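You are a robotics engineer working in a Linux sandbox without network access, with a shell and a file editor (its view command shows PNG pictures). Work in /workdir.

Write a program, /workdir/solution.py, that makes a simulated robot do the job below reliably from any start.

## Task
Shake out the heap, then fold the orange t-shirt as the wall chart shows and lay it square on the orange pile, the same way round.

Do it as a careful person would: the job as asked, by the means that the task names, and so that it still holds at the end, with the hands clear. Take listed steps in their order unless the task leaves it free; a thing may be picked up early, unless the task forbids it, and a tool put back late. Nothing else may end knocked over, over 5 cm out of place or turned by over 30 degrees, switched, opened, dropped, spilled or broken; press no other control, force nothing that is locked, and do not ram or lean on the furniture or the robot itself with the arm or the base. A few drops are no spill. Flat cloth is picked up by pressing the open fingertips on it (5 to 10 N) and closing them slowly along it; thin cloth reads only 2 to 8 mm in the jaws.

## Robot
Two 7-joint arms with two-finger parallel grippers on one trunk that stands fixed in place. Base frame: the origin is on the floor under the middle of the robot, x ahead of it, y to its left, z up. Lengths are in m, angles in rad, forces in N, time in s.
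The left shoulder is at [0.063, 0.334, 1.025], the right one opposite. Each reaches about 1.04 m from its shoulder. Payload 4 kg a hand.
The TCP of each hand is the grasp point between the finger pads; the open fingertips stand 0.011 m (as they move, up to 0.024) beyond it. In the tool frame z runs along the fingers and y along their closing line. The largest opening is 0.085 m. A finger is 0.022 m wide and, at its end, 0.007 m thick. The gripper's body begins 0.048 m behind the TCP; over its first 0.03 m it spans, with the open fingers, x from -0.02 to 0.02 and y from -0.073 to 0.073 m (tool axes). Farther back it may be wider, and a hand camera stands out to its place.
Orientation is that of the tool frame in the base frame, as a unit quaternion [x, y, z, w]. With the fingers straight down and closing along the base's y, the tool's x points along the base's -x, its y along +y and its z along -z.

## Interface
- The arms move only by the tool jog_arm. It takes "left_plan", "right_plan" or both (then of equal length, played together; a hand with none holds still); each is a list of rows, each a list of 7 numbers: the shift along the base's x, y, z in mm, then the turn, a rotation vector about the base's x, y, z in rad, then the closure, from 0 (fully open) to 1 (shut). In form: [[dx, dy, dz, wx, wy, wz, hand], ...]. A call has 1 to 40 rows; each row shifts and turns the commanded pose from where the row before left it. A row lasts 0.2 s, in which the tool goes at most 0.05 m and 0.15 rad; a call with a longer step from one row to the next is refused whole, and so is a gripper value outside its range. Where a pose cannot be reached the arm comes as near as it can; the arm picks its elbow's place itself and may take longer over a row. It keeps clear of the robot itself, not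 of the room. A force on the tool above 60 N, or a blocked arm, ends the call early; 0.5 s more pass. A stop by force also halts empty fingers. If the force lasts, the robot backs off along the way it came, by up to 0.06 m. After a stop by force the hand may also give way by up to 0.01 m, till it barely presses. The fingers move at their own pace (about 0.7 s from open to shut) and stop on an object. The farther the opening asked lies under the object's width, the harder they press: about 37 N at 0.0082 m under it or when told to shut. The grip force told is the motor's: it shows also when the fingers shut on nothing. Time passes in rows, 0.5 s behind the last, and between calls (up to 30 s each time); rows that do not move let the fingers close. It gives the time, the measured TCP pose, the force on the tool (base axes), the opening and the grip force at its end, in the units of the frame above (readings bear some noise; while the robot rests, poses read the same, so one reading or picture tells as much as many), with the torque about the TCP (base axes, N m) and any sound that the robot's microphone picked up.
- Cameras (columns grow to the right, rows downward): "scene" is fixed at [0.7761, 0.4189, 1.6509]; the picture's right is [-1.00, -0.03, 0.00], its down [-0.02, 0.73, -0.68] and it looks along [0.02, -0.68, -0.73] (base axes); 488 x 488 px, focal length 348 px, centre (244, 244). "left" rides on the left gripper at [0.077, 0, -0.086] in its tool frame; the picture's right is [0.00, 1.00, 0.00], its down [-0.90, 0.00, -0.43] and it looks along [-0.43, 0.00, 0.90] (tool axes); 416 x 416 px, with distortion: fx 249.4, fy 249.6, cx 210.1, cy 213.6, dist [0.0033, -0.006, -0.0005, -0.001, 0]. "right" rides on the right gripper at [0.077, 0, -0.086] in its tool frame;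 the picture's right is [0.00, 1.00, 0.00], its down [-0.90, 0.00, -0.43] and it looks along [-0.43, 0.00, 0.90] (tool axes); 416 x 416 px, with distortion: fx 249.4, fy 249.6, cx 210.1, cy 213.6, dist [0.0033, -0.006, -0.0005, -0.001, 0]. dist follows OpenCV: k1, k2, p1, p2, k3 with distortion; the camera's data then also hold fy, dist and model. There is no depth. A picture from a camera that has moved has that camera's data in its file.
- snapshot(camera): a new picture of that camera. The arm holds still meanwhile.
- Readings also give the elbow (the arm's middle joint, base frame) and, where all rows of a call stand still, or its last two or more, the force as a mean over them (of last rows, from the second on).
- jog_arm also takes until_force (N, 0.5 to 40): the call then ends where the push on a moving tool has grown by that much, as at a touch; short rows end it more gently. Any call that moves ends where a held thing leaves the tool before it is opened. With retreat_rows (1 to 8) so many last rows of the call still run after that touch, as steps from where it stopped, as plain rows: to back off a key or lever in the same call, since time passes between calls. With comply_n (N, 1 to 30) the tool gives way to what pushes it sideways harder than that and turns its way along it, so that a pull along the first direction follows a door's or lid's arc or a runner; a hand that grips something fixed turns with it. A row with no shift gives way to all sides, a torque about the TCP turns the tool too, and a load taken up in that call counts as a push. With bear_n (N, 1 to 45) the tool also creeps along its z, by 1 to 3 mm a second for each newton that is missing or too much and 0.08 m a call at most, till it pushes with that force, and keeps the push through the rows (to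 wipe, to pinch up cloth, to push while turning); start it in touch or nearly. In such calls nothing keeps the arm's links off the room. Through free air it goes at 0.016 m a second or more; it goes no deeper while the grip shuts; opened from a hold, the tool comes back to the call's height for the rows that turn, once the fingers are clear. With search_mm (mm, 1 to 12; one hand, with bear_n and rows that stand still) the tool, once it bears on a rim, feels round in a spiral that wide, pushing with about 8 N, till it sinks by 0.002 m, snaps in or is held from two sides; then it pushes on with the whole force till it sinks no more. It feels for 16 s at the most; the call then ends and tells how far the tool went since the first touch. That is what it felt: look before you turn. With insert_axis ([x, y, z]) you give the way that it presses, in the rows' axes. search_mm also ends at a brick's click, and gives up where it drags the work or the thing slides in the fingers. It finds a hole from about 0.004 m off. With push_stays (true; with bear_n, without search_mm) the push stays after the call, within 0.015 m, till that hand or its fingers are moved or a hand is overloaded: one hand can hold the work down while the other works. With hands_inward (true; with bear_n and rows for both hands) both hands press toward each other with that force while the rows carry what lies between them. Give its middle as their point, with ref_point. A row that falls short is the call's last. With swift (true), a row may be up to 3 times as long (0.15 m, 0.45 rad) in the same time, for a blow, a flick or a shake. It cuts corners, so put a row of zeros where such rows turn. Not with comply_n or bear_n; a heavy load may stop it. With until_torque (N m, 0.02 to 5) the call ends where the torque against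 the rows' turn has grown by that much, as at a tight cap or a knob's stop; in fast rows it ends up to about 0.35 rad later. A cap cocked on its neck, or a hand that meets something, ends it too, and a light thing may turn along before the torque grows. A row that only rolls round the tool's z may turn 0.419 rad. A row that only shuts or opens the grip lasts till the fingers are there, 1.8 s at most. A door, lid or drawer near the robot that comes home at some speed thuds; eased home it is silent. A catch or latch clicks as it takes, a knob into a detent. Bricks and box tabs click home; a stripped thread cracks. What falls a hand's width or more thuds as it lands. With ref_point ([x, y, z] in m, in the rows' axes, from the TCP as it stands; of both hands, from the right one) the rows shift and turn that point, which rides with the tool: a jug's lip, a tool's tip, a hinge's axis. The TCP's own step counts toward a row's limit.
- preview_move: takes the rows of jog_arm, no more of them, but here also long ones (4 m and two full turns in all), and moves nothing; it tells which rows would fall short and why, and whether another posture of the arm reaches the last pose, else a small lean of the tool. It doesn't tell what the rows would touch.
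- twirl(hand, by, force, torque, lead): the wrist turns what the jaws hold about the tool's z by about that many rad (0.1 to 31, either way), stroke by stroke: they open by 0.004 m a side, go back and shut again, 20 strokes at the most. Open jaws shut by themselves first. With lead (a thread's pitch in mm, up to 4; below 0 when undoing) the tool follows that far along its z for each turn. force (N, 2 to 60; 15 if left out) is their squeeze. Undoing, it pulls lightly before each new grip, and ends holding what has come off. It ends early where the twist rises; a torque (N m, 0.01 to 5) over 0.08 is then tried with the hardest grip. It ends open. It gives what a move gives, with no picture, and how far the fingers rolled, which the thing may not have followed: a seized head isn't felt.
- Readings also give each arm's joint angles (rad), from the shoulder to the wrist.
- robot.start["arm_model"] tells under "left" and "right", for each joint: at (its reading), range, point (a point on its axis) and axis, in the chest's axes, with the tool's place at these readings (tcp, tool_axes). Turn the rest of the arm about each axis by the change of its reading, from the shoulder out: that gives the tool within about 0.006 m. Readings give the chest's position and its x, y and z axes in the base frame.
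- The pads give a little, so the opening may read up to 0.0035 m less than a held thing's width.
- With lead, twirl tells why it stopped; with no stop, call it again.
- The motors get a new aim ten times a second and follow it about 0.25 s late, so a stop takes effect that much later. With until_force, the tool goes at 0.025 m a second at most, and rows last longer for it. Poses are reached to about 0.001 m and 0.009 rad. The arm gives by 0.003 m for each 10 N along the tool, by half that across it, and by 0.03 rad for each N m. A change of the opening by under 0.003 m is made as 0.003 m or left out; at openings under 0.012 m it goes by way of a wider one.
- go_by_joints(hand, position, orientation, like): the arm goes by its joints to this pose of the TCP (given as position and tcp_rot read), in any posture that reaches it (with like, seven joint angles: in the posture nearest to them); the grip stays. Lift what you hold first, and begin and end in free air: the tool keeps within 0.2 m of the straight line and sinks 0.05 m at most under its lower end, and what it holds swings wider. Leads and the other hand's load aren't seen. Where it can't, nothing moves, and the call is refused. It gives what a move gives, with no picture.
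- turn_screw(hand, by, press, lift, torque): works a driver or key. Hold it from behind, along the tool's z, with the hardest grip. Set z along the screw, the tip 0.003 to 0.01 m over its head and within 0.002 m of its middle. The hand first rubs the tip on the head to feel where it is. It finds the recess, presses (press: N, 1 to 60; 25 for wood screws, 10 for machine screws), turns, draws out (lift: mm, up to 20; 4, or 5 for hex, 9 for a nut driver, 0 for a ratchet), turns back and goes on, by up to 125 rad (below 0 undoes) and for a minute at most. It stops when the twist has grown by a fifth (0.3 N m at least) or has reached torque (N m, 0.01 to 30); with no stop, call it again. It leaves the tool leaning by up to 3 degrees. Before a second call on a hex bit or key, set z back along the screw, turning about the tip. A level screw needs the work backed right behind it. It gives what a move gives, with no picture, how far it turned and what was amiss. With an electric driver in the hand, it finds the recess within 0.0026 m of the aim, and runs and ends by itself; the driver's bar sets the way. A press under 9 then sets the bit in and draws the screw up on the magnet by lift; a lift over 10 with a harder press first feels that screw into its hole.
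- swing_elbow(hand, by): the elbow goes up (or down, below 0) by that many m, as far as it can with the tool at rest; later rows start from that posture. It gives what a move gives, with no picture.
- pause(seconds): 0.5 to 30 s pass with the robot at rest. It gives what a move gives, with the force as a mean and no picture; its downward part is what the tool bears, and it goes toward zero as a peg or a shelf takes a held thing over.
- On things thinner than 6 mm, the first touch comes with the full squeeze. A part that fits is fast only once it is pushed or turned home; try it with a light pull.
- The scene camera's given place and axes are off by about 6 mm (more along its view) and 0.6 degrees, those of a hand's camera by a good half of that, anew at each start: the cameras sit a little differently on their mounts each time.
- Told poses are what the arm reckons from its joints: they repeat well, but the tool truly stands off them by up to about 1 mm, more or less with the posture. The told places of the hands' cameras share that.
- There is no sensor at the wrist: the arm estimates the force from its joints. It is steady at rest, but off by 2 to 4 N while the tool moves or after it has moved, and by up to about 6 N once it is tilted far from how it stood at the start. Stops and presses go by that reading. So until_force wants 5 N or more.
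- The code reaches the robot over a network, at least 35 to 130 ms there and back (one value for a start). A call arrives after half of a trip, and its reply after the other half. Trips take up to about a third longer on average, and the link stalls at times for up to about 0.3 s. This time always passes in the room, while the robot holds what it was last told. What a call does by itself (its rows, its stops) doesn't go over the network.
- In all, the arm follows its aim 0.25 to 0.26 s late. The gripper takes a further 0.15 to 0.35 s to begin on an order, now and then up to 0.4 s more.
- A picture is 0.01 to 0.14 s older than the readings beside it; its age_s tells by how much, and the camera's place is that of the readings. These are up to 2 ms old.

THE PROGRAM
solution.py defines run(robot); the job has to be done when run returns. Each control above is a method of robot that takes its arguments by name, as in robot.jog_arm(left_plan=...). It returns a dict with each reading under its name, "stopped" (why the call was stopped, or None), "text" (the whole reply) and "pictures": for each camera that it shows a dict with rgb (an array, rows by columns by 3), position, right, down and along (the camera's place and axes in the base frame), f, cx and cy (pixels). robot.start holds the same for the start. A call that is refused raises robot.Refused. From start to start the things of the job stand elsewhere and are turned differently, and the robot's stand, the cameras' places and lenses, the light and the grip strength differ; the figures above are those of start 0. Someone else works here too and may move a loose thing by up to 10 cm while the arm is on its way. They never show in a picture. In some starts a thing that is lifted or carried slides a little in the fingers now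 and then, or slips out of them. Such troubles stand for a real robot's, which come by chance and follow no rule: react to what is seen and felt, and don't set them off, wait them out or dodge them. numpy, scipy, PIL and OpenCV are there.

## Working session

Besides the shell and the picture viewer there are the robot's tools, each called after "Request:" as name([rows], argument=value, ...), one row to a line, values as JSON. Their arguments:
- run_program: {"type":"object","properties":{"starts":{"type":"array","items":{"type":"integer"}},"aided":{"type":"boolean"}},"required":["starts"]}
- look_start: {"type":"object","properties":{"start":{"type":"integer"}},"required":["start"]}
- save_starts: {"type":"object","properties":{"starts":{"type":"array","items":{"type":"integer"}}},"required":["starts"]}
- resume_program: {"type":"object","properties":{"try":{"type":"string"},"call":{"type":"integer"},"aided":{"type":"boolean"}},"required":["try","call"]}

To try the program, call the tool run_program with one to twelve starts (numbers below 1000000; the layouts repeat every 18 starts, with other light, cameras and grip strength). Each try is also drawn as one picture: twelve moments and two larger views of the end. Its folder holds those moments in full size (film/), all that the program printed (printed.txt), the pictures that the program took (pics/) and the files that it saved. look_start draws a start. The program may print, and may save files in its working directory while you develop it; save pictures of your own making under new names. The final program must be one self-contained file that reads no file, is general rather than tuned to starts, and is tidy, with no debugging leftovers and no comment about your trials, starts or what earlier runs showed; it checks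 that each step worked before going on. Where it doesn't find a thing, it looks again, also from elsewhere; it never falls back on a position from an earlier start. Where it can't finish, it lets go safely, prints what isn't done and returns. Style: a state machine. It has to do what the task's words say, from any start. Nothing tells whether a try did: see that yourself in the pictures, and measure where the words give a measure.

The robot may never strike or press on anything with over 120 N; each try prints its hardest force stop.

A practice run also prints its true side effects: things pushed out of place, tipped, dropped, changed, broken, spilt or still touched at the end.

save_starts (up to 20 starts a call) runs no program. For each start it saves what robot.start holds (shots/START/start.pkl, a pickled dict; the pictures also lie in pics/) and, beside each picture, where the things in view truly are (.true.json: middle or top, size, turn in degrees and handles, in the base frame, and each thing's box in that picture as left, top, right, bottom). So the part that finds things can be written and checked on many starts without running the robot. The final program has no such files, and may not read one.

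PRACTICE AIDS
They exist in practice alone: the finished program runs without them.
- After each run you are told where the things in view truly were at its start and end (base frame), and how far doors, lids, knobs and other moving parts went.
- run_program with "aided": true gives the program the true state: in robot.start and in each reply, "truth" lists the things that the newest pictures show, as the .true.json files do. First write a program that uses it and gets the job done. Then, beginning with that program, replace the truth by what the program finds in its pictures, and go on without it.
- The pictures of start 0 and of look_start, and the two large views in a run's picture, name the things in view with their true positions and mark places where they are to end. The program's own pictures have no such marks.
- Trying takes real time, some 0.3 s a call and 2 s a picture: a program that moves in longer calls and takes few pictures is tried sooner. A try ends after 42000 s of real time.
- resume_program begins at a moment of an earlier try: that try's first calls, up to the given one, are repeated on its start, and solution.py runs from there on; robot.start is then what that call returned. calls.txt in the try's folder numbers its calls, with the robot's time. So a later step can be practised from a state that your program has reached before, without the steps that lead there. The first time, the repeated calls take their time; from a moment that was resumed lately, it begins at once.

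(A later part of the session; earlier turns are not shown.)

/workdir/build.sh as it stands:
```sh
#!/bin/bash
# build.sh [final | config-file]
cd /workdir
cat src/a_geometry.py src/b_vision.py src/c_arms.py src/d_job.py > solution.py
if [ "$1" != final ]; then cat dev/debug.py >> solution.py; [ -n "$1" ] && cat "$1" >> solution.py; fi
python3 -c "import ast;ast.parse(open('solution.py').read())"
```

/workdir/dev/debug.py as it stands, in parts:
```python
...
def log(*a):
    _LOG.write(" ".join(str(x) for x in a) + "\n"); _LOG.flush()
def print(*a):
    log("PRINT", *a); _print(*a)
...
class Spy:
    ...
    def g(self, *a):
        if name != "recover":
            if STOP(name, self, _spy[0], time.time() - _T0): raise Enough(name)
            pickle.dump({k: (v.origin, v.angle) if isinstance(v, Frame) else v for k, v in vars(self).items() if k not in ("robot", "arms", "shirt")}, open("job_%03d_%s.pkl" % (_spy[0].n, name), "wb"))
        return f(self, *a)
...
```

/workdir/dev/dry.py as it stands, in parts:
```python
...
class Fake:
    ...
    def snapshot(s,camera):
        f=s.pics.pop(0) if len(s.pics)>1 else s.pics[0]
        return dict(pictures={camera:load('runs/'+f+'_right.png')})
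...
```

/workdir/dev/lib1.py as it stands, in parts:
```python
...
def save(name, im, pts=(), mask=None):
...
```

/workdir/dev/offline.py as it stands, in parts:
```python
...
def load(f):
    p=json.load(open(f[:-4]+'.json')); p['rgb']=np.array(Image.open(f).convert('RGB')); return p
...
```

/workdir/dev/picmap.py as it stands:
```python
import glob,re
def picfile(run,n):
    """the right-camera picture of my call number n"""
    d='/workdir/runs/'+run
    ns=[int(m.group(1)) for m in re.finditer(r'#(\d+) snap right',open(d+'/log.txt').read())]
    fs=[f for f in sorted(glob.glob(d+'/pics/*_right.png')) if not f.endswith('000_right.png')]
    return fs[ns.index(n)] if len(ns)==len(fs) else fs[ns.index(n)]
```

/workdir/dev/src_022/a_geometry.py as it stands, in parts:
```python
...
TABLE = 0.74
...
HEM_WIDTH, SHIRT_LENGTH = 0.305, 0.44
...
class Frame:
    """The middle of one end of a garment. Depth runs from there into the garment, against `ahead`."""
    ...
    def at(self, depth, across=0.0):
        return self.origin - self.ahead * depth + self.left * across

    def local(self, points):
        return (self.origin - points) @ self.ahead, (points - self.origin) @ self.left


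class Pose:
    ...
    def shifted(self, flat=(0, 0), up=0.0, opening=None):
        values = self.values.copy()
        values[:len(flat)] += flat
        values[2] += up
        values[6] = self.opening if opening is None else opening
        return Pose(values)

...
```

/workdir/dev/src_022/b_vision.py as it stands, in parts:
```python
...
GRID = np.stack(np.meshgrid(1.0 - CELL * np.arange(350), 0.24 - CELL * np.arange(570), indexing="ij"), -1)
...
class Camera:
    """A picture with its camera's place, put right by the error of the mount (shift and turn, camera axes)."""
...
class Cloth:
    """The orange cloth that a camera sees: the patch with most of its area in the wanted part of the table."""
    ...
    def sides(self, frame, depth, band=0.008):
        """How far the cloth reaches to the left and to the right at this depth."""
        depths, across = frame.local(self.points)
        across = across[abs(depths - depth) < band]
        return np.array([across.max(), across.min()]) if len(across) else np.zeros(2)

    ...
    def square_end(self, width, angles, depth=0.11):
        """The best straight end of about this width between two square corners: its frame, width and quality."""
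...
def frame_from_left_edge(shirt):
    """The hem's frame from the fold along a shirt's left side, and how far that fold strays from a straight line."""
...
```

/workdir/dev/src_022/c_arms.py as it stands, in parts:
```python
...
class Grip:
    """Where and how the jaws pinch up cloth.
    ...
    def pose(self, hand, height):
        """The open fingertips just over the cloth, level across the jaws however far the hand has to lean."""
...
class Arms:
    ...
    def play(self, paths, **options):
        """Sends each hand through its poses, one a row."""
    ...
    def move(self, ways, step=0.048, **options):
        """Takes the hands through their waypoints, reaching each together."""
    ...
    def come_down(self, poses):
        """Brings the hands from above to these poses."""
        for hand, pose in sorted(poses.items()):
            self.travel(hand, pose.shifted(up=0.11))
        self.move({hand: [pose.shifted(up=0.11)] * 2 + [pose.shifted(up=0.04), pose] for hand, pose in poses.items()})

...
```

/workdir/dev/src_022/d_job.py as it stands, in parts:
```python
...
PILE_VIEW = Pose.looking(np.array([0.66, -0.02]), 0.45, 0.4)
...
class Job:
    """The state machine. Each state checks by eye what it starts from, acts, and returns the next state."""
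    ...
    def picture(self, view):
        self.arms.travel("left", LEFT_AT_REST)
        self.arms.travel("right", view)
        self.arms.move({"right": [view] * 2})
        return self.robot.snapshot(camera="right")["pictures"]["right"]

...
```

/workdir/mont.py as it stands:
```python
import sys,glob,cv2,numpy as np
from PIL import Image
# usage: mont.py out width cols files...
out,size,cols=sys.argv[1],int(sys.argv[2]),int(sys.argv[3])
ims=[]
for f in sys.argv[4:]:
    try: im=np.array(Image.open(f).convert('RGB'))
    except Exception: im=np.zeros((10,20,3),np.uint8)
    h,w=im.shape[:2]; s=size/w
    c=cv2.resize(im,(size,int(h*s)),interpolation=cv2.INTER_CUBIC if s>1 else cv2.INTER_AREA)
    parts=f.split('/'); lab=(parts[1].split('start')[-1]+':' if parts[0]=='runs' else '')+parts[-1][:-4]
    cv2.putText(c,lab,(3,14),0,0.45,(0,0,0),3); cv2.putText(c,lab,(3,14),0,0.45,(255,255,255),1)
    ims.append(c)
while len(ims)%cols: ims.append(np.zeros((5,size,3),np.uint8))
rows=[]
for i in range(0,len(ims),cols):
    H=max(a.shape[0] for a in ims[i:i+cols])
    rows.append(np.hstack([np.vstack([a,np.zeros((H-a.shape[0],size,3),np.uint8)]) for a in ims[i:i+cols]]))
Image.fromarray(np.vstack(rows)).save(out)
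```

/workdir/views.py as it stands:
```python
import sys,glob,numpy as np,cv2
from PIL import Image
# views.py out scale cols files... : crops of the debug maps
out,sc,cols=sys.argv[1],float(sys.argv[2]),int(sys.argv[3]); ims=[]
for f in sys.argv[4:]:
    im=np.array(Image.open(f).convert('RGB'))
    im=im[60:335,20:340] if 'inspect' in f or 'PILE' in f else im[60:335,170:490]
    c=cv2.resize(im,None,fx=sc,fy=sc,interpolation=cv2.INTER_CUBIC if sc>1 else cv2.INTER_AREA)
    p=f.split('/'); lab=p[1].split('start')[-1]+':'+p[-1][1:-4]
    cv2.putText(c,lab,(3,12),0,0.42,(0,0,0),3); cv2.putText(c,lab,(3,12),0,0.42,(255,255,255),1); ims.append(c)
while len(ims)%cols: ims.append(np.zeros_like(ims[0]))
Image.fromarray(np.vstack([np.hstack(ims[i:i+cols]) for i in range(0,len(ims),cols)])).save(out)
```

View /workdir/m.png

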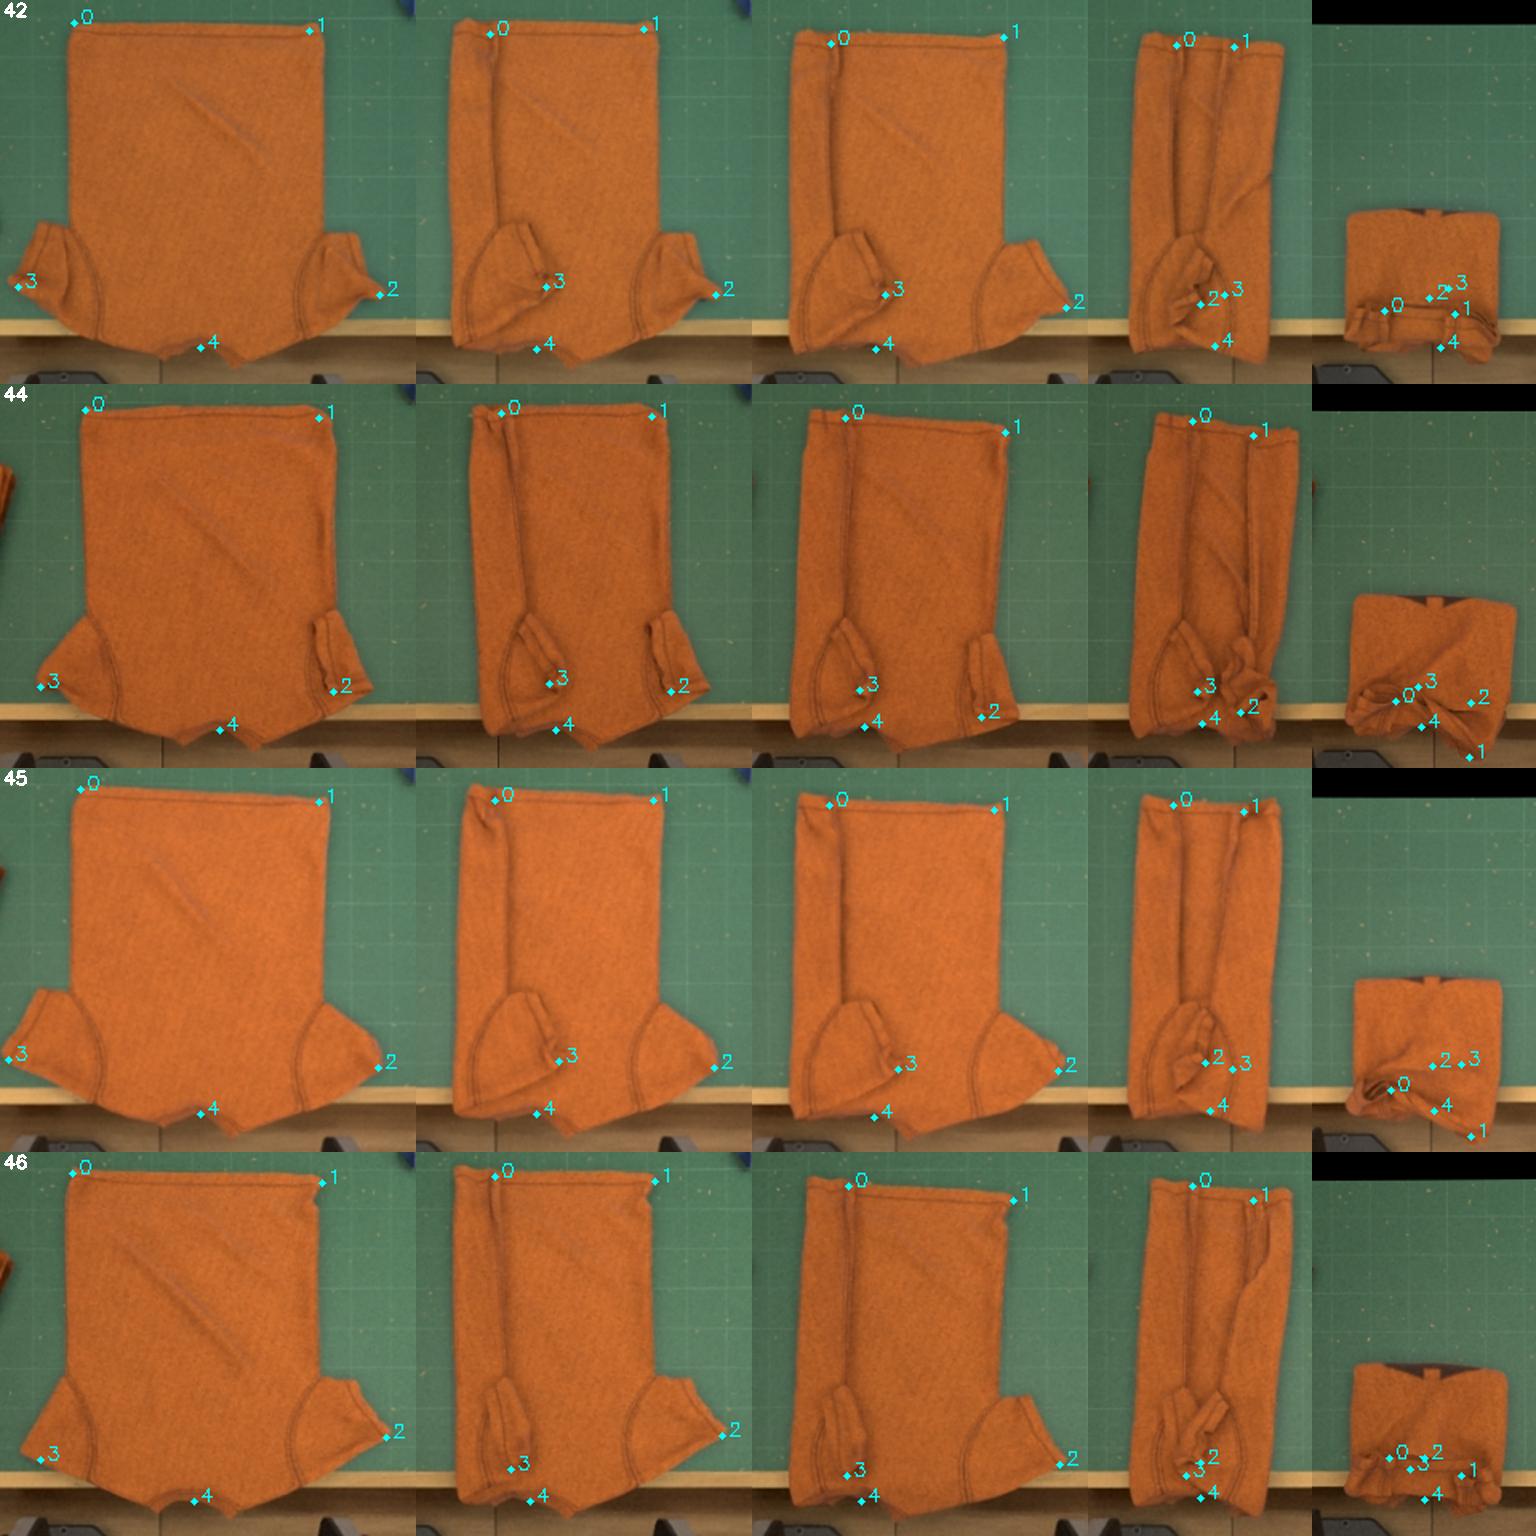

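View /workdir/m2.png

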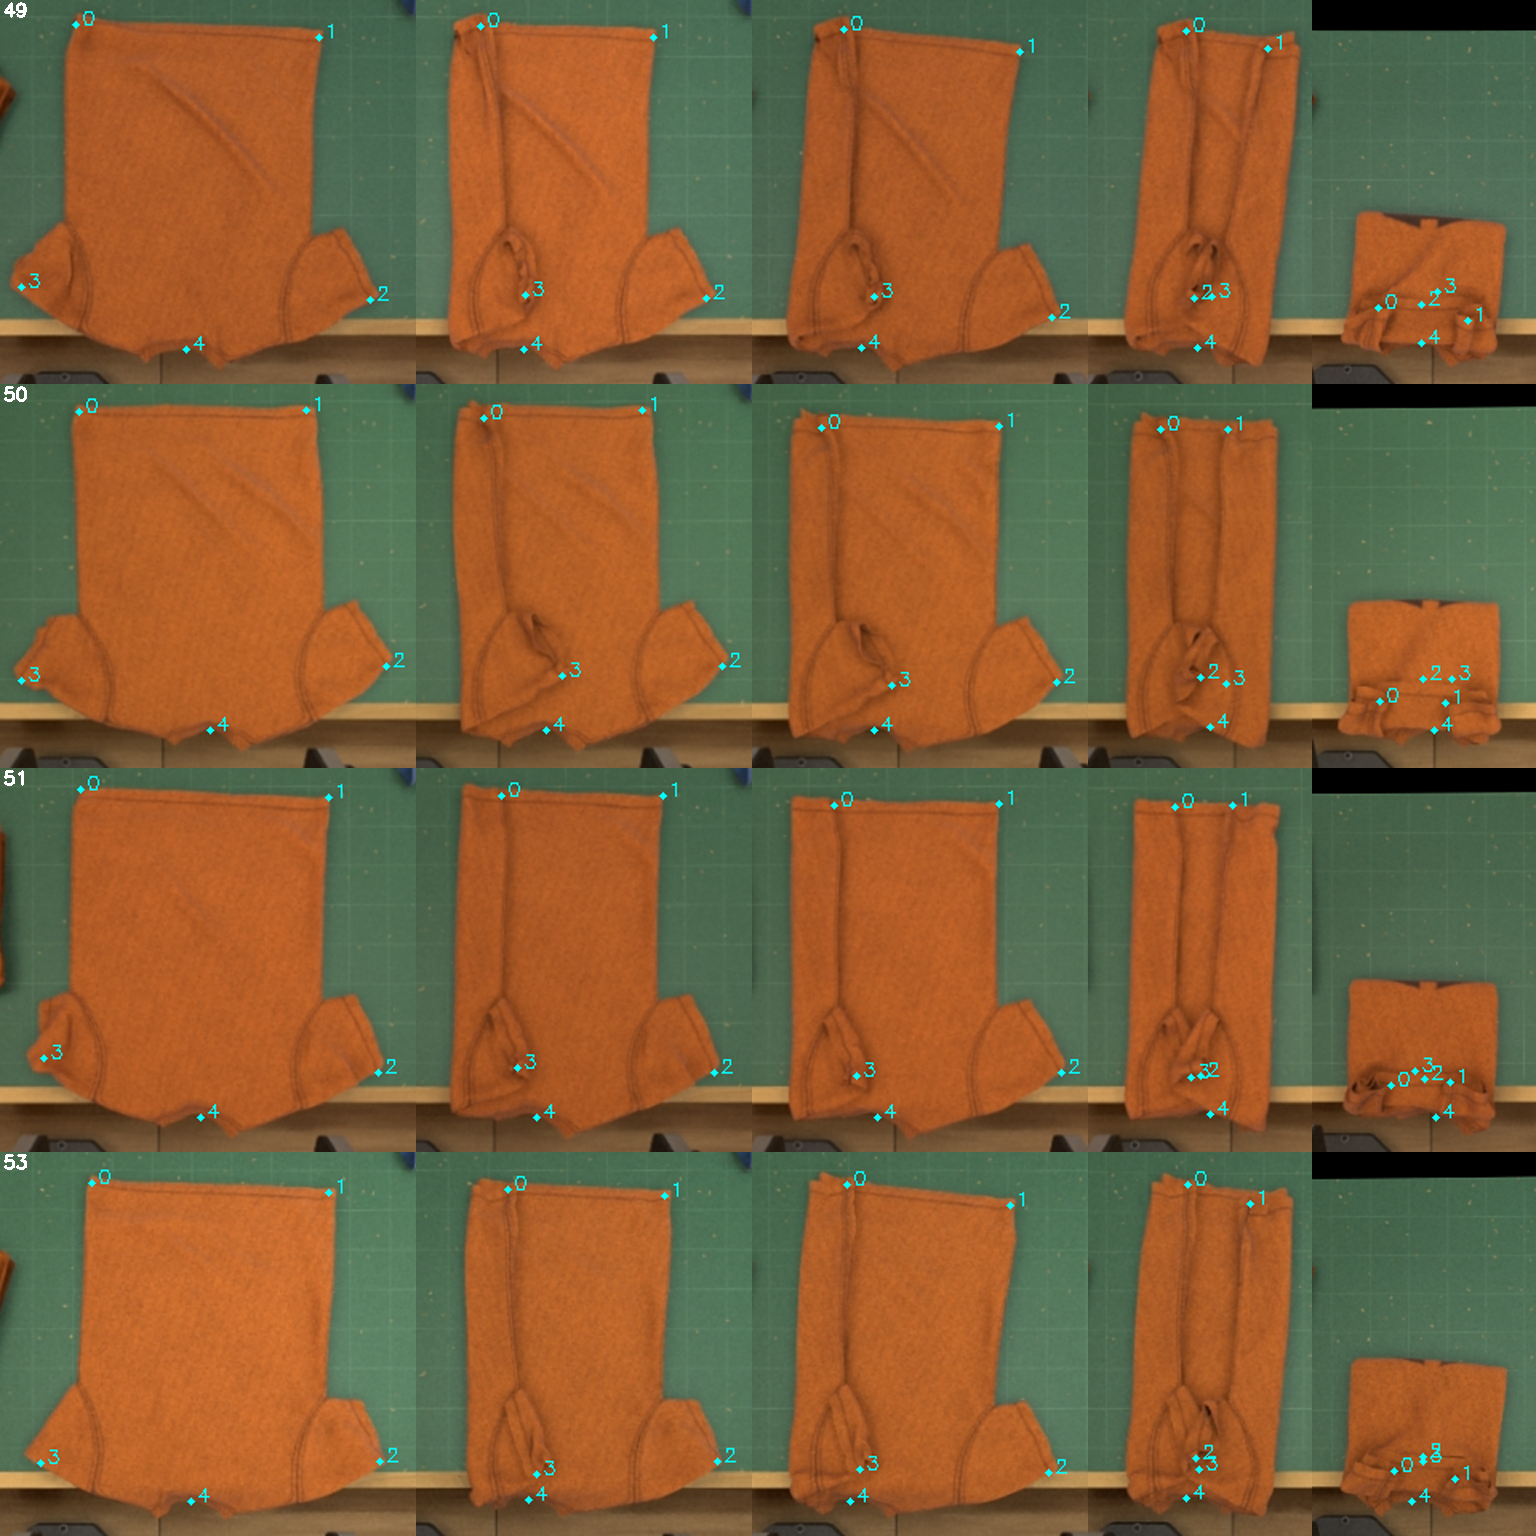

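```bash
cd /workdir && grep -B9 -A6 "PRINT spread" runs/022_start48/log.txt | cut -c1-230; grep -hE "^ +!" runs/022_*/log.txt | sed -E 's/[0-9]+(\.[0-9]+)?/N/g' | cut -c1-170 | sort | uniq -c | sort -rn | head; python3 views.py m.png 1 5 $(ls runs/022_start48/v*.png | grep -v survey)
```

```text
  #86 snap right {'own_corners':[[0.71,-0.257,0.743],[0.705,-0.557,0.743],[0.47,-0.631,0.742],[0.446,-0.191,0.75]],'neck':[0.518,-0.431,0.746],'lies_open':0.67,'top_z':0.784}
   = assess -> spread shirt=Cloth(0.097 p0) hem=F(0.711 -0.418 0deg) width=0.316 quality=1.000 in_place=False smooth=False pile=F(0.769 0.015 17deg)
STATE spread at #86 [1950/239]
  #87 [1953/245] travel<come_down | l [0.687, -0.273, 0.883] F[0, 1, 1] w40.5 q[0.8, 1.3, -0.0, 0.3, 0.0, 1.1, 0.0]
  #88 [1956/249] travel<come_down | r [0.692, -0.552, 0.881] F[-1, 0, 0] w84.9 q[-0.3, 1.0, 0.0, 0.7, -0.0, 1.4, 0.3]
  #89 [1968/252] come_down<pinch | l [0.685, -0.273, 0.771] F[0, 1, 0] w47.1 q[0.8, 1.3, -0.0, 0.5, 0.0, 0.8, -0.0] | r [0.692, -0.552, 0.771] F[0, 0, 1] w46.8 q[-0.3, 1.1, 0.0, 0.9, -0.0, 1.2, 0.3]
  #90 [2108/260] pinch<spread | l [0.685, -0.277, 0.768] F[-1, -1, 7] w8.1 q[0.8, 1.4, -0.0, 0.5, 0.0, 0.8, 0.0] | r [0.694, -0.548, 0.766] F[0, 5, 7] w3.6 q[-0.3, 1.1, 0.0, 0.9, -0.0, 1.1, 0.3]
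  #91 [2151/265] carry<spread | l [0.351, -0.243, 1.226] F[-1, 2, 0] w0.0 q[1.1, 0.4, -0.1, 0.9, 0.1, 1.2, -0.4] | r [0.341, -0.513, 1.225] F[2, 1, -1] w3.6 q[-0.4, -0.4, 0.1, 1.7, 0.0, 1.2, 0.6]
   = spread -> None place=[0.692,-0.551] pair=Pair(0.258 -0.00) x=0.780 y=-0.388 pile=F(0.769 0.015 17deg)
PRINT spread: the left hand does not hold the shirt
STATE recover at #91 [2151/265]
  #92 [2187/269] lower_to_mat<<lambda> | l [0.59, -0.246, 0.813] F[-1, 3, -1] w0.0 q[0.8, 1.0, -0.0, 1.3, 0.1, 0.2, -0.1] | r [0.582, -0.517, 0.813] F[2, 2, 1] w3.6 q[-0.5, 0.7, -0.2, 2.2, -0.1, -0.4, 0.6]
  #93 [2220/272] let_go<<lambda> | l [0.574, -0.226, 0.923] F[0, 2, -1] w39.9 q[0.8, 0.8, -0.0, 1.3, 0.1, 0.3, -0.1] | r [0.558, -0.51, 0.925] F[1, 2, 1] w40.5 q[-0.5, 0.4, -0.2, 2.2, -0.2, -0.1, 0.6]
   = recover -> shake_out lifted=True pile=F(0.769 0.015 17deg)
STATE shake_out at #93 [2220/272]
  #94 [2224/275] travel<picture | l [0.45, 0.299, 1.0] F[-1, 1, 0] w39.9 q[0.2, 0.1, 0.1, 2.0, 0.0, 0.8, -0.1]
     23       ! stopped in row N (right hand): the force on the tool changed by as much as was asked; the commanded pose now lies on the row's line, as far along as the tool got
     13       ! REFUSED go_by_joints it found no way there; nothing moved
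     11       ! left hand out of reach, approached as far as the arm can: row N (row N: the arm would meet the other arm; short by N m and N rad)
      9       ! stopped in row N (left hand): the force on the tool changed by as much as was asked; the commanded pose now lies on the row's line, as far along as the tool got
      1       ! right hand out of reach, approached as far as the arm can: row N (row N: joint N at its end (N is at the shoulder); short by N m and N rad)
      1       ! left hand out of reach, approached as far as the arm can: row N (row N: the arm would meet the robot's body; short by N m and N rad)
```

View /workdir/m.png

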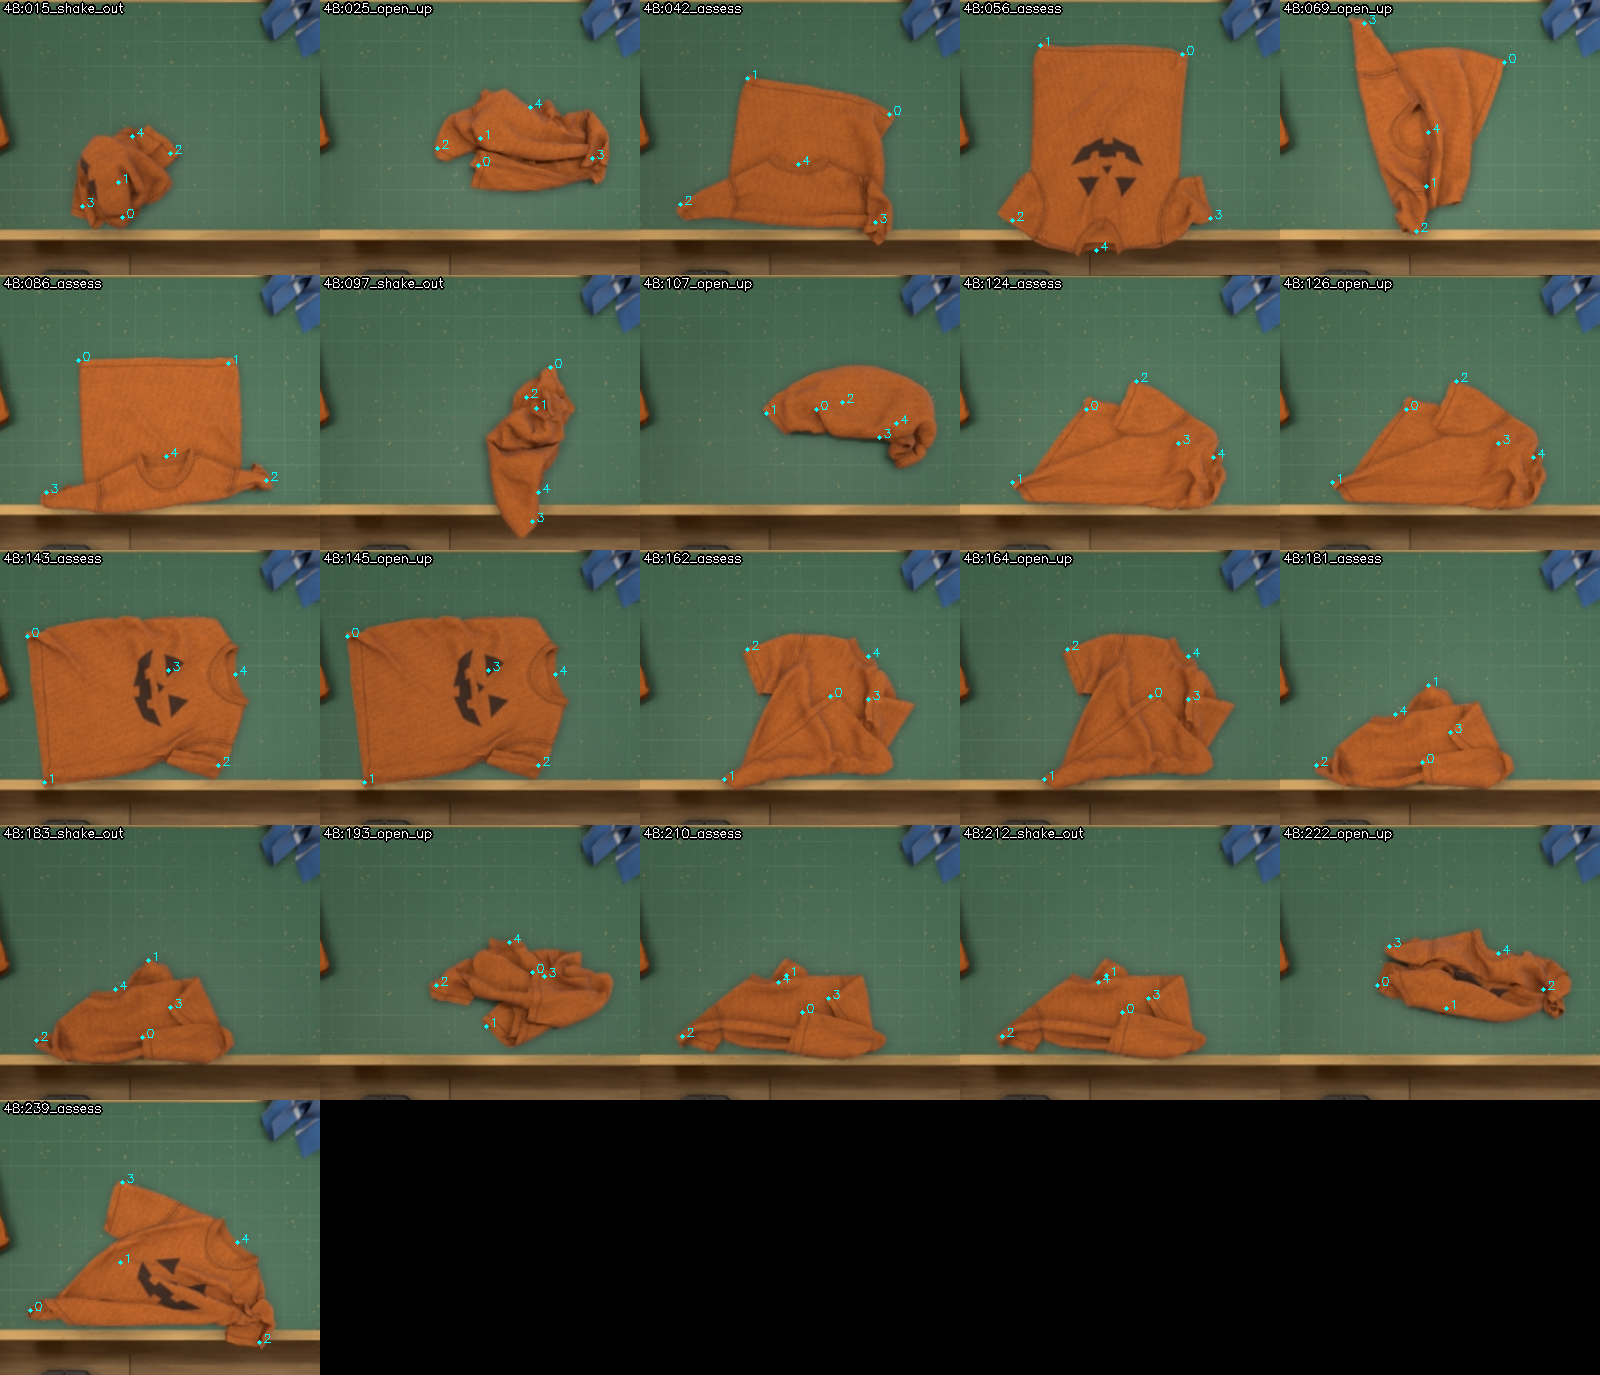

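```bash
cd /workdir && for d in runs/022_*; do awk -v s=${d#*start} '/^STATE/{st=$2} /REFUSED|out of reach/{sub(/.*approached as far as the arm can: /,""); print s, st, $0}' $d/log.txt; done | cut -c1-150 | sed 's/      ! //' | awk '{k=$2" "$3; n[k]++; if(n[k]<=4)print} END{for(k in n)print n[k],k}'; grep -A8 -m1 "STATE fold_right" runs/022_start42/log.txt | cut -c1-220;  grep -A12 -m1 "STATE fold_left" runs/022_start42/log.txt | cut -c1-220
```

```text
42 fold_right REFUSED go_by_joints it found no way there; nothing moved
42 fold_right row 18 (row 18: the arm would meet the other arm; short by 0.034 m and 0.052 rad)
42 inspect REFUSED go_by_joints it found no way there; nothing moved
43 fold_right REFUSED go_by_joints it found no way there; nothing moved
43 fold_right row 16 (row 16: the arm would meet the other arm; short by 0.024 m and 0.035 rad)
44 fold_right REFUSED go_by_joints it found no way there; nothing moved
44 fold_right row 16 (row 16: the arm would meet the other arm; short by 0.034 m and 0.052 rad)
45 fold_right REFUSED go_by_joints it found no way there; nothing moved
45 fold_right row 18 (row 18: the arm would meet the other arm; short by 0.029 m and 0.035 rad)
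52 turn_over row 6 (row 6: the arm would meet the robot's body; short by 0.043 m and 0.0 rad)
52 inspect REFUSED go_by_joints it found no way there; nothing moved
52 inspect row 18 (row 18: joint 6 at its end (1 is at the shoulder); short by 0.003 m and 0.017 rad)
11 fold_right REFUSED
1 inspect row
2 inspect REFUSED
1 turn_over row
11 fold_right row
STATE fold_right at #109 [2453/311]
      ! REFUSED go_by_joints it found no way there; nothing moved
  #110 [2458/318] travel<come_down | l [0.447, -0.483, 0.888] F[-2, 0, 0] w30.4 q[1.3, 1.2, 0.6, 0.7, -0.8, 0.6, 0.3]
      ! left hand out of reach, approached as far as the arm can: row 18 (row 18: the arm would meet the other arm; short by 0.034 m and 0.052 rad)
  #111 [2461/322] travel<come_down | r [0.751, -0.463, 0.885] F[0, 1, 0] w85.3 q[-0.3, 0.8, 0.0, 1.3, -0.3, 0.7, 0.5]
  #112 [2465/324] come_down<pinch | l [0.448, -0.518, 0.774] F[-3, 1, 0] w36.4 q[1.3, 1.4, 0.5, 0.5, -0.8, 0.5, 0.4] | r [0.75, -0.463, 0.774] F[-2, 0, -2] w38.0 q[-0.3, 1.0, -0.1, 1.3, -0.3, 0.4, 0.5]
  #113 [2494/326] pinch<fold_side | l [0.45, -0.519, 0.766] F[-2, 0, 7] w3.2 q[1.3, 1.4, 0.5, 0.5, -0.8, 0.5, 0.4] | r [0.752, -0.444, 0.768] F[0, 0, 5] w2.0 q[-0.3, 1.0, -0.1, 1.4, -0.3, 0.4, 0.5]
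  #114 [2542/330] carry<fold_side | l [0.441, -0.268, 0.776] F[-2, 1, 1] w3.2 q[0.4, 1.3, -0.8, 1.8, -0.1, -0.7, 0.9] | r [0.743, -0.318, 0.767] F[0, -1, -1] w2.0 q[0.8, 1.3, 0.9, 1.3, -0.1, 0.5, -0.2]
  #115 snap scene {'own_corners':[[0.764,-0.26,0.755],[0.761,-0.338,0.75],[0.448,-0.288,0.753],[0.451,-0.32,0.753]],'neck':[0.389,-0.308,0.707],'lies_open':0.48,'top_z':0.773}
STATE fold_left at #86 [2247/252]
  #87 [2248/254] travel<picture | r [0.407, -0.349, 1.109] F[-1, 2, -2] w85.3 q[-0.1, -0.2, 0.0, 1.9, -0.0, 1.0, 0.1]
  #88 [2248/255] picture<see_shirt | r [0.407, -0.35, 1.109] F[-2, 2, -2] w85.3 q[-0.1, -0.2, 0.0, 1.9, -0.0, 1.0, 0.1]
  #89 snap right {'own_corners':[[0.791,-0.222,0.742],[0.782,-0.517,0.742],[0.451,-0.605,0.754],[0.462,-0.153,0.759]],'neck':[0.386,-0.381,0.72],'lies_open':0.94,'top_z':0.766}
  #90 [2252/260] travel<come_down | l [0.46, -0.147, 0.884] F[-2, 2, -1] w30.0 q[1.1, 0.7, 0.0, 1.6, 0.7, 0.7, -1.6]
  #91 [2254/264] travel<come_down | r [0.765, -0.218, 0.885] F[0, -1, -2] w85.3 q[0.2, 0.8, 0.0, 1.2, 0.3, 0.7, -0.4]
  #92 [2259/266] come_down<pinch | l [0.46, -0.147, 0.774] F[0, 0, -1] w38.0 q[1.2, 0.9, 0.2, 1.6, 0.8, 0.4, -1.9] | r [0.764, -0.217, 0.775] F[-1, -1, -1] w38.4 q[0.3, 1.0, 0.1, 1.3, 0.3, 0.5, -0.5]
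  #93 [2279/268] pinch<fold_side | l [0.461, -0.166, 0.767] F[1, 2, 4] w2.4 q[1.2, 0.9, 0.1, 1.6, 0.8, 0.5, -1.8] | r [0.766, -0.233, 0.767] F[1, 2, 7] w2.0 q[0.2, 1.0, 0.1, 1.3, 0.3, 0.4, -0.5]
  #94 [2333/272] carry<fold_side | l [0.453, -0.365, 0.775] F[-2, 1, 0] w2.4 q[1.1, 1.1, 0.0, 1.2, 0.6, 0.2, -1.8] | r [0.755, -0.336, 0.766] F[-4, 1, -2] w2.0 q[-0.7, 1.3, -0.9, 1.3, 0.1, 0.5, 0.3]
  #95 snap scene {'own_corners':[[0.775,-0.317,0.75],[0.784,-0.514,0.742],[0.451,-0.605,0.754],[0.454,-0.377,0.757]],'neck':[0.386,-0.382,0.72],'lies_open':0.75,'top_z':0.777}
  #96 [2364/276] let_go<fold_side | l [0.438, -0.356, 0.885] F[-2, 1, 1] w18.4 q[1.0, 0.9, -0.1, 1.3, 0.6, 0.3, -1.7] | r [0.737, -0.371, 0.873] F[-4, 3, -2] w18.0 q[-0.8, 1.1, -0.9, 1.3, 0.0, 0.7, 0.2]
   = fold_left -> slide_over shirt=Cloth(0.134 p0) seen=F(0.789 -0.374 -1deg) hem=F(0.789 -0.375 -1deg) _=0.315 quality=1.000 depth=0.325 reach=0.223 pile=F(0.716 0.019 16deg)
STATE slide_over at #96 [2364/276]
```

```bash
cd /workdir && cat > dev/measure.py <<'EOF'
import sys,pickle
exec(open('/workdir/dev/offline.py').read()); exec(open('/workdir/dev/picmap.py').read())
def snaps(d):
    out=[]; st=None
    for l in open(d+'/log.txt'):
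        if l.startswith('STATE'): st=l.split()[1]
        m=re.match(r'\s+#(\d+) snap right (.*)',l)
        if m: out.append((st,int(m.group(1)),ast.literal_eval(m.group(2))))
    return out
def cloth(d,n,h,wanted=None,pile=None):
    job=pickle.load(open(sorted(glob.glob(d+'/job_*.pkl'))[-1],'rb'))
    return Cloth(Camera(load(picfile(d.split('/')[-1],n)),job['mount']),h,GRID[...,1]<-0.18 if wanted is None else wanted,Frame(*job['pile']) if wanted is None else None)
mm=lambda v:' '.join('%4.0f'%(1000*x) for x in np.ravel(v))
if __name__=='__main__':
  for d in sorted(glob.glob('/workdir/runs/%s_*'%sys.argv[1])):
    S=snaps(d); k=[i for i,s in enumerate(S) if s[0]=='fold_left']
    if not k: continue
    S=S[k[-1]:]; g=lambda n:[s for s in S if s[0]==n]
    if not g('slide_over'): continue
    c=cloth(d,S[0][1],TABLE+.004); hem,w,q=c.square_end(HEM_WIDTH,np.arange(-.1,.11,.05)); D=(.025,.12,.2,.28,.35)
    mid=[c.sides(hem,x).mean() for x in (.03,.12,.21)]
    c=cloth(d,g('slide_over')[0][1],TABLE+.006)
    line='%s w%3.0f a%+.0f mid%s | L%s'%(d[-2:],w*1000,np.degrees(hem.angle),mm(mid),mm([c.sides(hem,x)[0] for x in D]))
    if g('fold_hem'):
        c=cloth(d,g('fold_hem')[0][1],TABLE+.008); h,_=frame_from_left_edge(c); t=g('fold_hem')[0][2]
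        line+=' | W%s | c0,c1,neck%s'%(mm([np.ptp(c.sides(h,x)) for x in D]),mm(h.local(np.array(t['own_corners'][:2]+[t['neck']])[:,:2])[1]))
    print(line)
EOF
python3 dev/measure.py 022
```

```text
42 w315 a-1 mid   0   -1   -4 | L  97  101   98   92   93 | W 180  172  172  170  174 | c0,c1,neck  43  -29  -15
43 w310 a-0 mid   0    1    6 | L  89   92   94   91   92 | W 172  176  176  172  172 | c0,c1,neck  43  -40    0
44 w313 a+1 mid   2    0   -0 | L  87   90   90   85   84 | W 179  187  185  177  180 | c0,c1,neck  41  -37   -1
45 w315 a-3 mid  -0   -1   -6 | L  88   89   88   84   84 | W 173  177  174  172  172 | c0,c1,neck  52  -37  -11
46 w310 a-0 mid   1   -0   -2 | L  89   91   90   85   85 | W 174  181  175  172  172 | c0,c1,neck  43  -37    1
47 w310 a-1 mid  -0    1    1 | L  94   92   84   82   81 | W 172  178  176  174  176 | c0,c1,neck  42  -35    3
49 w309 a-2 mid  -2    1   -2 | L  89   92   89   83   86 | W 176  180  180  175  179 | c0,c1,neck  56  -47   -1
50 w302 a-0 mid   3   -3   -5 | L  93   97   92   86   85 | W 176  180  178  174  178 | c0,c1,neck  56  -27  -12
51 w313 a-3 mid  -0    0   -4 | L  92   92   90   88   88 | W 174  175  174  173  178 | c0,c1,neck  46  -26  -13
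52 w310 a-1 mid   1   -2   -5 | L  92   94   91   88   89 | W 180  182  180  174  180 | c0,c1,neck  44  -38  -11
53 w307 a-2 mid   0   -0    3 | L  94   95   91   88   88 | W 175  187  185  182  183 | c0,c1,neck  44  -35   14
```

```bash
cd /workdir && for d in runs/022_*; do echo -n "${d#*start}:"; grep "snap right" $d/log.txt | tail -1 | sed -E "s/.*top_z':([0-9.]+).*/\1 /" | tr -d '\n'; done; echo; python3 - <<'EOF'
import json,glob
T=json.load(open(glob.glob('/workdir/shots/1/pics/*scene.true.json')[0]))
T=T if isinstance(T,list) else T.get('things',T)
for t in T: print({k:v for k,v in t.items() if k!='box'})
EOF
python3 mont.py m.png 800 2 $(for s in 42 51 45 50; do ls runs/022_start$s/pics/*_right.png | tail -1; done); python3 - <<'EOF'
from PIL import Image
import numpy as np
a=np.array(Image.open('/workdir/m.png')); Image.fromarray(np.vstack([a[170:480],a[970:1280]])).save('/workdir/m.png')
EOF
```

```text
42:0.814 43:0.816 44:0.821 45:0.816 46:0.817 47:0.818 48:0.77 49:0.823 50:0.817 51:0.816 52:0.816 53:0.821 
{'name': 'orange t-shirt', 'centre': [0.521, -0.337, 0.775], 'corners': [[0.417, -0.328, 0.747], [0.527, -0.457, 0.751], [0.627, -0.366, 0.742], [0.522, -0.244, 0.747]], 'top_z': 0.857, 'own_corners': [[0.528, -0.293, 0.741], [0.548, -0.343, 0.742], [0.531, -0.453, 0.741], [0.463, -0.297, 0.741]], 'lies_open': 0.18, 'neck': [0.52, -0.367, 0.796]}
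{'name': 'pumpkin lid', 'centre': [0.686, -0.865, 0.777], 'size': [0.055, 0.055, 0.051], 'yaw': -90.0, 'tilt': 0, 'foot_top_z': [0.752, 0.803]}
{'name': 'folded orange t-shirt', 'centre': [0.701, 0.025, 0.771], 'size': [0.189, 0.229, 0.021], 'yaw': -87.0, 'tilt': 0, 'foot_top_z': [0.761, 0.782]}
```

View /workdir/m.png

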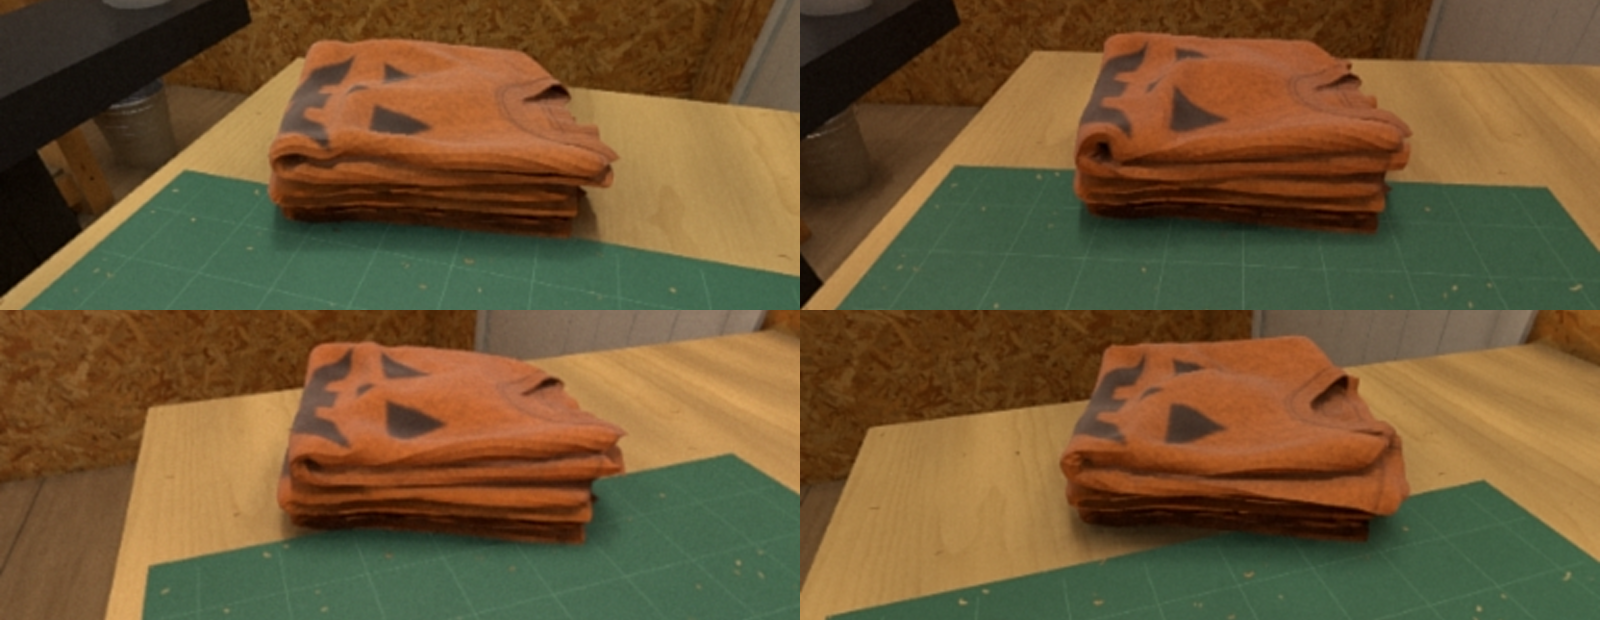

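```bash
cd /workdir && sed -i 's/for hand, pose in sorted(poses.items()):/for hand, pose in sorted(poses.items(), reverse=True):/' src/c_arms.py && tail -3 runs/022_start49/calls.txt && python3 - <<'EOF'
import pickle,glob
j=pickle.load(open(sorted(glob.glob('/workdir/runs/022_start49/job_*.pkl'))[-1],'rb'))
open('/workdir/dev/cfg_pat.py','w').write('''
BASE=119
ENTRY=("pat",dict(pile=(%r,%r),mount=%r))
def pat(self):
    p=self.pile; A=self.arms
    A.move({"right":[A.pose["right"].shifted(up=0.15)]})
    for depth,across,op in ((0.075,0,0.05),(0.115,0,0.05),(0.04,0,0.05),(0.207,0,0.07),(0.207,0,0.0)):
        g=Grip(p.at(depth,across),p.angle,0.0,max(op,0.01))
        A.come_down({"right":g.pose("right",0.815)})
        A.play({"right":[A.pose["right"]]*8},bear_n=15,insert_axis=[0,0,-1])
        A.move({"right":[A.pose["right"].shifted(up=0.07)]})
        self.robot.snapshot(camera="scene"); self.picture(PILE_VIEW)
    _state[0]="inspect"
Job.pat=pat
'''%(j['pile'][0].tolist(),j['pile'][1],j['mount'].tolist()))
EOF
./build.sh dev/cfg_pat.py
```

```text
116 338.7 s go_by_joints
117 347.1 s go_by_joints
118 347.2 s snapshot
```

Request:
resume_program(try="022_start49", call=119, aided=true)

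```text
refused: call: 1 to 118 in that try
```

Request:
resume_program(try="022_start49", call=118, aided=true)

```text
start 49: the program ran to its end; ended at 440 s after 45 calls; force stops 0; side effects: none; picture: runs/023_start49/film.png
truly, at the start (base frame, m): orange t-shirt middle [0.521, -0.337, 0.775], its own corners (two of the hem, then the upper outer ends) [[0.528, -0.293, 0.741], [0.548, -0.343, 0.742], [0.531, -0.452, 0.741], [0.463, -0.297, 0.741]], the middle of its top edge [0.521, -0.366, 0.796], 18% lying open; folded orange t-shirt middle [0.66, -0.031, 0.771], turned -115.0 degrees; folded orange t-shirt middle [0.669, -0.026, 0.75], turned -117.0 degrees
truly, at the end (base frame, m): orange t-shirt middle [0.651, -0.02, 0.793], its own corners (two of the hem, then the upper outer ends) [[0.796, 0.015, 0.789], [0.726, -0.143, 0.795], [0.673, -0.024, 0.786], [0.665, -0.032, 0.798]], the middle of its top edge [0.742, -0.042, 0.792], 31% lying open; folded orange t-shirt middle [0.66, -0.031, 0.771], turned -115.0 degrees; folded orange t-shirt middle [0.669, -0.026, 0.75], turned -117.0 degrees
Not done: the shirt is not folded and on the pile.
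```

```bash
cd /workdir; grep -E "snap scene|pat \|| !" runs/023_start49/log.txt | sed -E "s/q\[.*//; s/'own_corners'://" | cut -c1-200; python3 mont.py m.png 520 3 $(ls runs/023_start49/pics/*_right.png | tail -6)
```

```text
  #120 [1267/347] pat | r [0.529, -0.265, 1.0] F[2, -4, 2] w84.8 
  #122 [1276/360] come_down<pat | r [0.692, -0.043, 0.837] F[0, 2, 1] w49.9 
  #123 [1296/362] pat | r [0.693, -0.044, 0.81] F[-1, 0, 6] w49.9 
  #124 [1305/363] pat | r [0.692, -0.043, 0.878] F[0, 2, 1] w49.9 
  #125 snap scene {[[0.796,0.015,0.789],[0.726,-0.143,0.796],[0.673,-0.024,0.786],[0.666,-0.031,0.797]],'neck':[0.741,-0.042,0.793],'lies_open':0.31,'top_z':0.819}
  #128 [1311/370] picture<pat | r [0.492, -0.091, 1.08] F[2, 1, 1] w84.8 
  #131 [1316/376] come_down<pat | r [0.656, -0.026, 0.837] F[-2, 0, 2] w49.9 
  #132 [1336/378] pat | r [0.657, -0.026, 0.812] F[-2, -1, 6] w49.9 
  #133 [1344/379] pat | r [0.656, -0.027, 0.88] F[-1, 2, 1] w49.9 
  #134 snap scene {[[0.796,0.015,0.789],[0.726,-0.143,0.796],[0.673,-0.024,0.786],[0.665,-0.032,0.798]],'neck':[0.742,-0.043,0.791],'lies_open':0.31,'top_z':0.819}
  #136 [1348/383] picture<pat | r [0.492, -0.092, 1.08] F[0, 0, 2] w84.8 
  #139 [1353/391] come_down<pat | r [0.722, -0.058, 0.838] F[-1, 1, 1] w49.9 
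  #140 [1365/393] pat | r [0.722, -0.059, 0.809] F[0, 1, 6] w49.9 
  #141 [1372/394] pat | r [0.722, -0.059, 0.877] F[-2, 3, 2] w49.9 
  #142 snap scene {[[0.796,0.015,0.789],[0.726,-0.143,0.795],[0.673,-0.024,0.786],[0.665,-0.032,0.797]],'neck':[0.742,-0.042,0.792],'lies_open':0.31,'top_z':0.818}
  #144 [1376/400] picture<pat | r [0.492, -0.091, 1.08] F[1, 0, 1] w84.8 
  #147 [1380/405] come_down<pat | r [0.573, 0.012, 0.832] F[0, 0, 1] w70.1 
  #148 [1397/408] pat | r [0.574, 0.012, 0.806] F[0, -2, 6] w70.4 
  #149 [1406/409] pat | r [0.572, 0.012, 0.872] F[-1, 1, 1] w70.1 
  #150 snap scene {[[0.796,0.015,0.788],[0.726,-0.143,0.795],[0.673,-0.024,0.786],[0.665,-0.032,0.797]],'neck':[0.742,-0.042,0.792],'lies_open':0.31,'top_z':0.817}
  #152 [1409/413] picture<pat | r [0.492, -0.091, 1.079] F[1, -1, 2] w84.8 
  #155 [1412/419] come_down<pat | r [0.572, 0.012, 0.84] F[0, 3, 2] w9.6 
  #156 [1425/421] pat | r [0.573, 0.012, 0.813] F[0, 1, 4] w9.6 
  #157 [1433/423] pat | r [0.573, 0.012, 0.881] F[-1, 2, 2] w9.6 
  #158 snap scene {[[0.796,0.015,0.789],[0.726,-0.143,0.795],[0.673,-0.024,0.786],[0.665,-0.032,0.798]],'neck':[0.742,-0.042,0.792],'lies_open':0.31,'top_z':0.817}
  #160 [1436/429] picture<pat | r [0.492, -0.091, 1.079] F[1, -1, 1] w85.1 
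```

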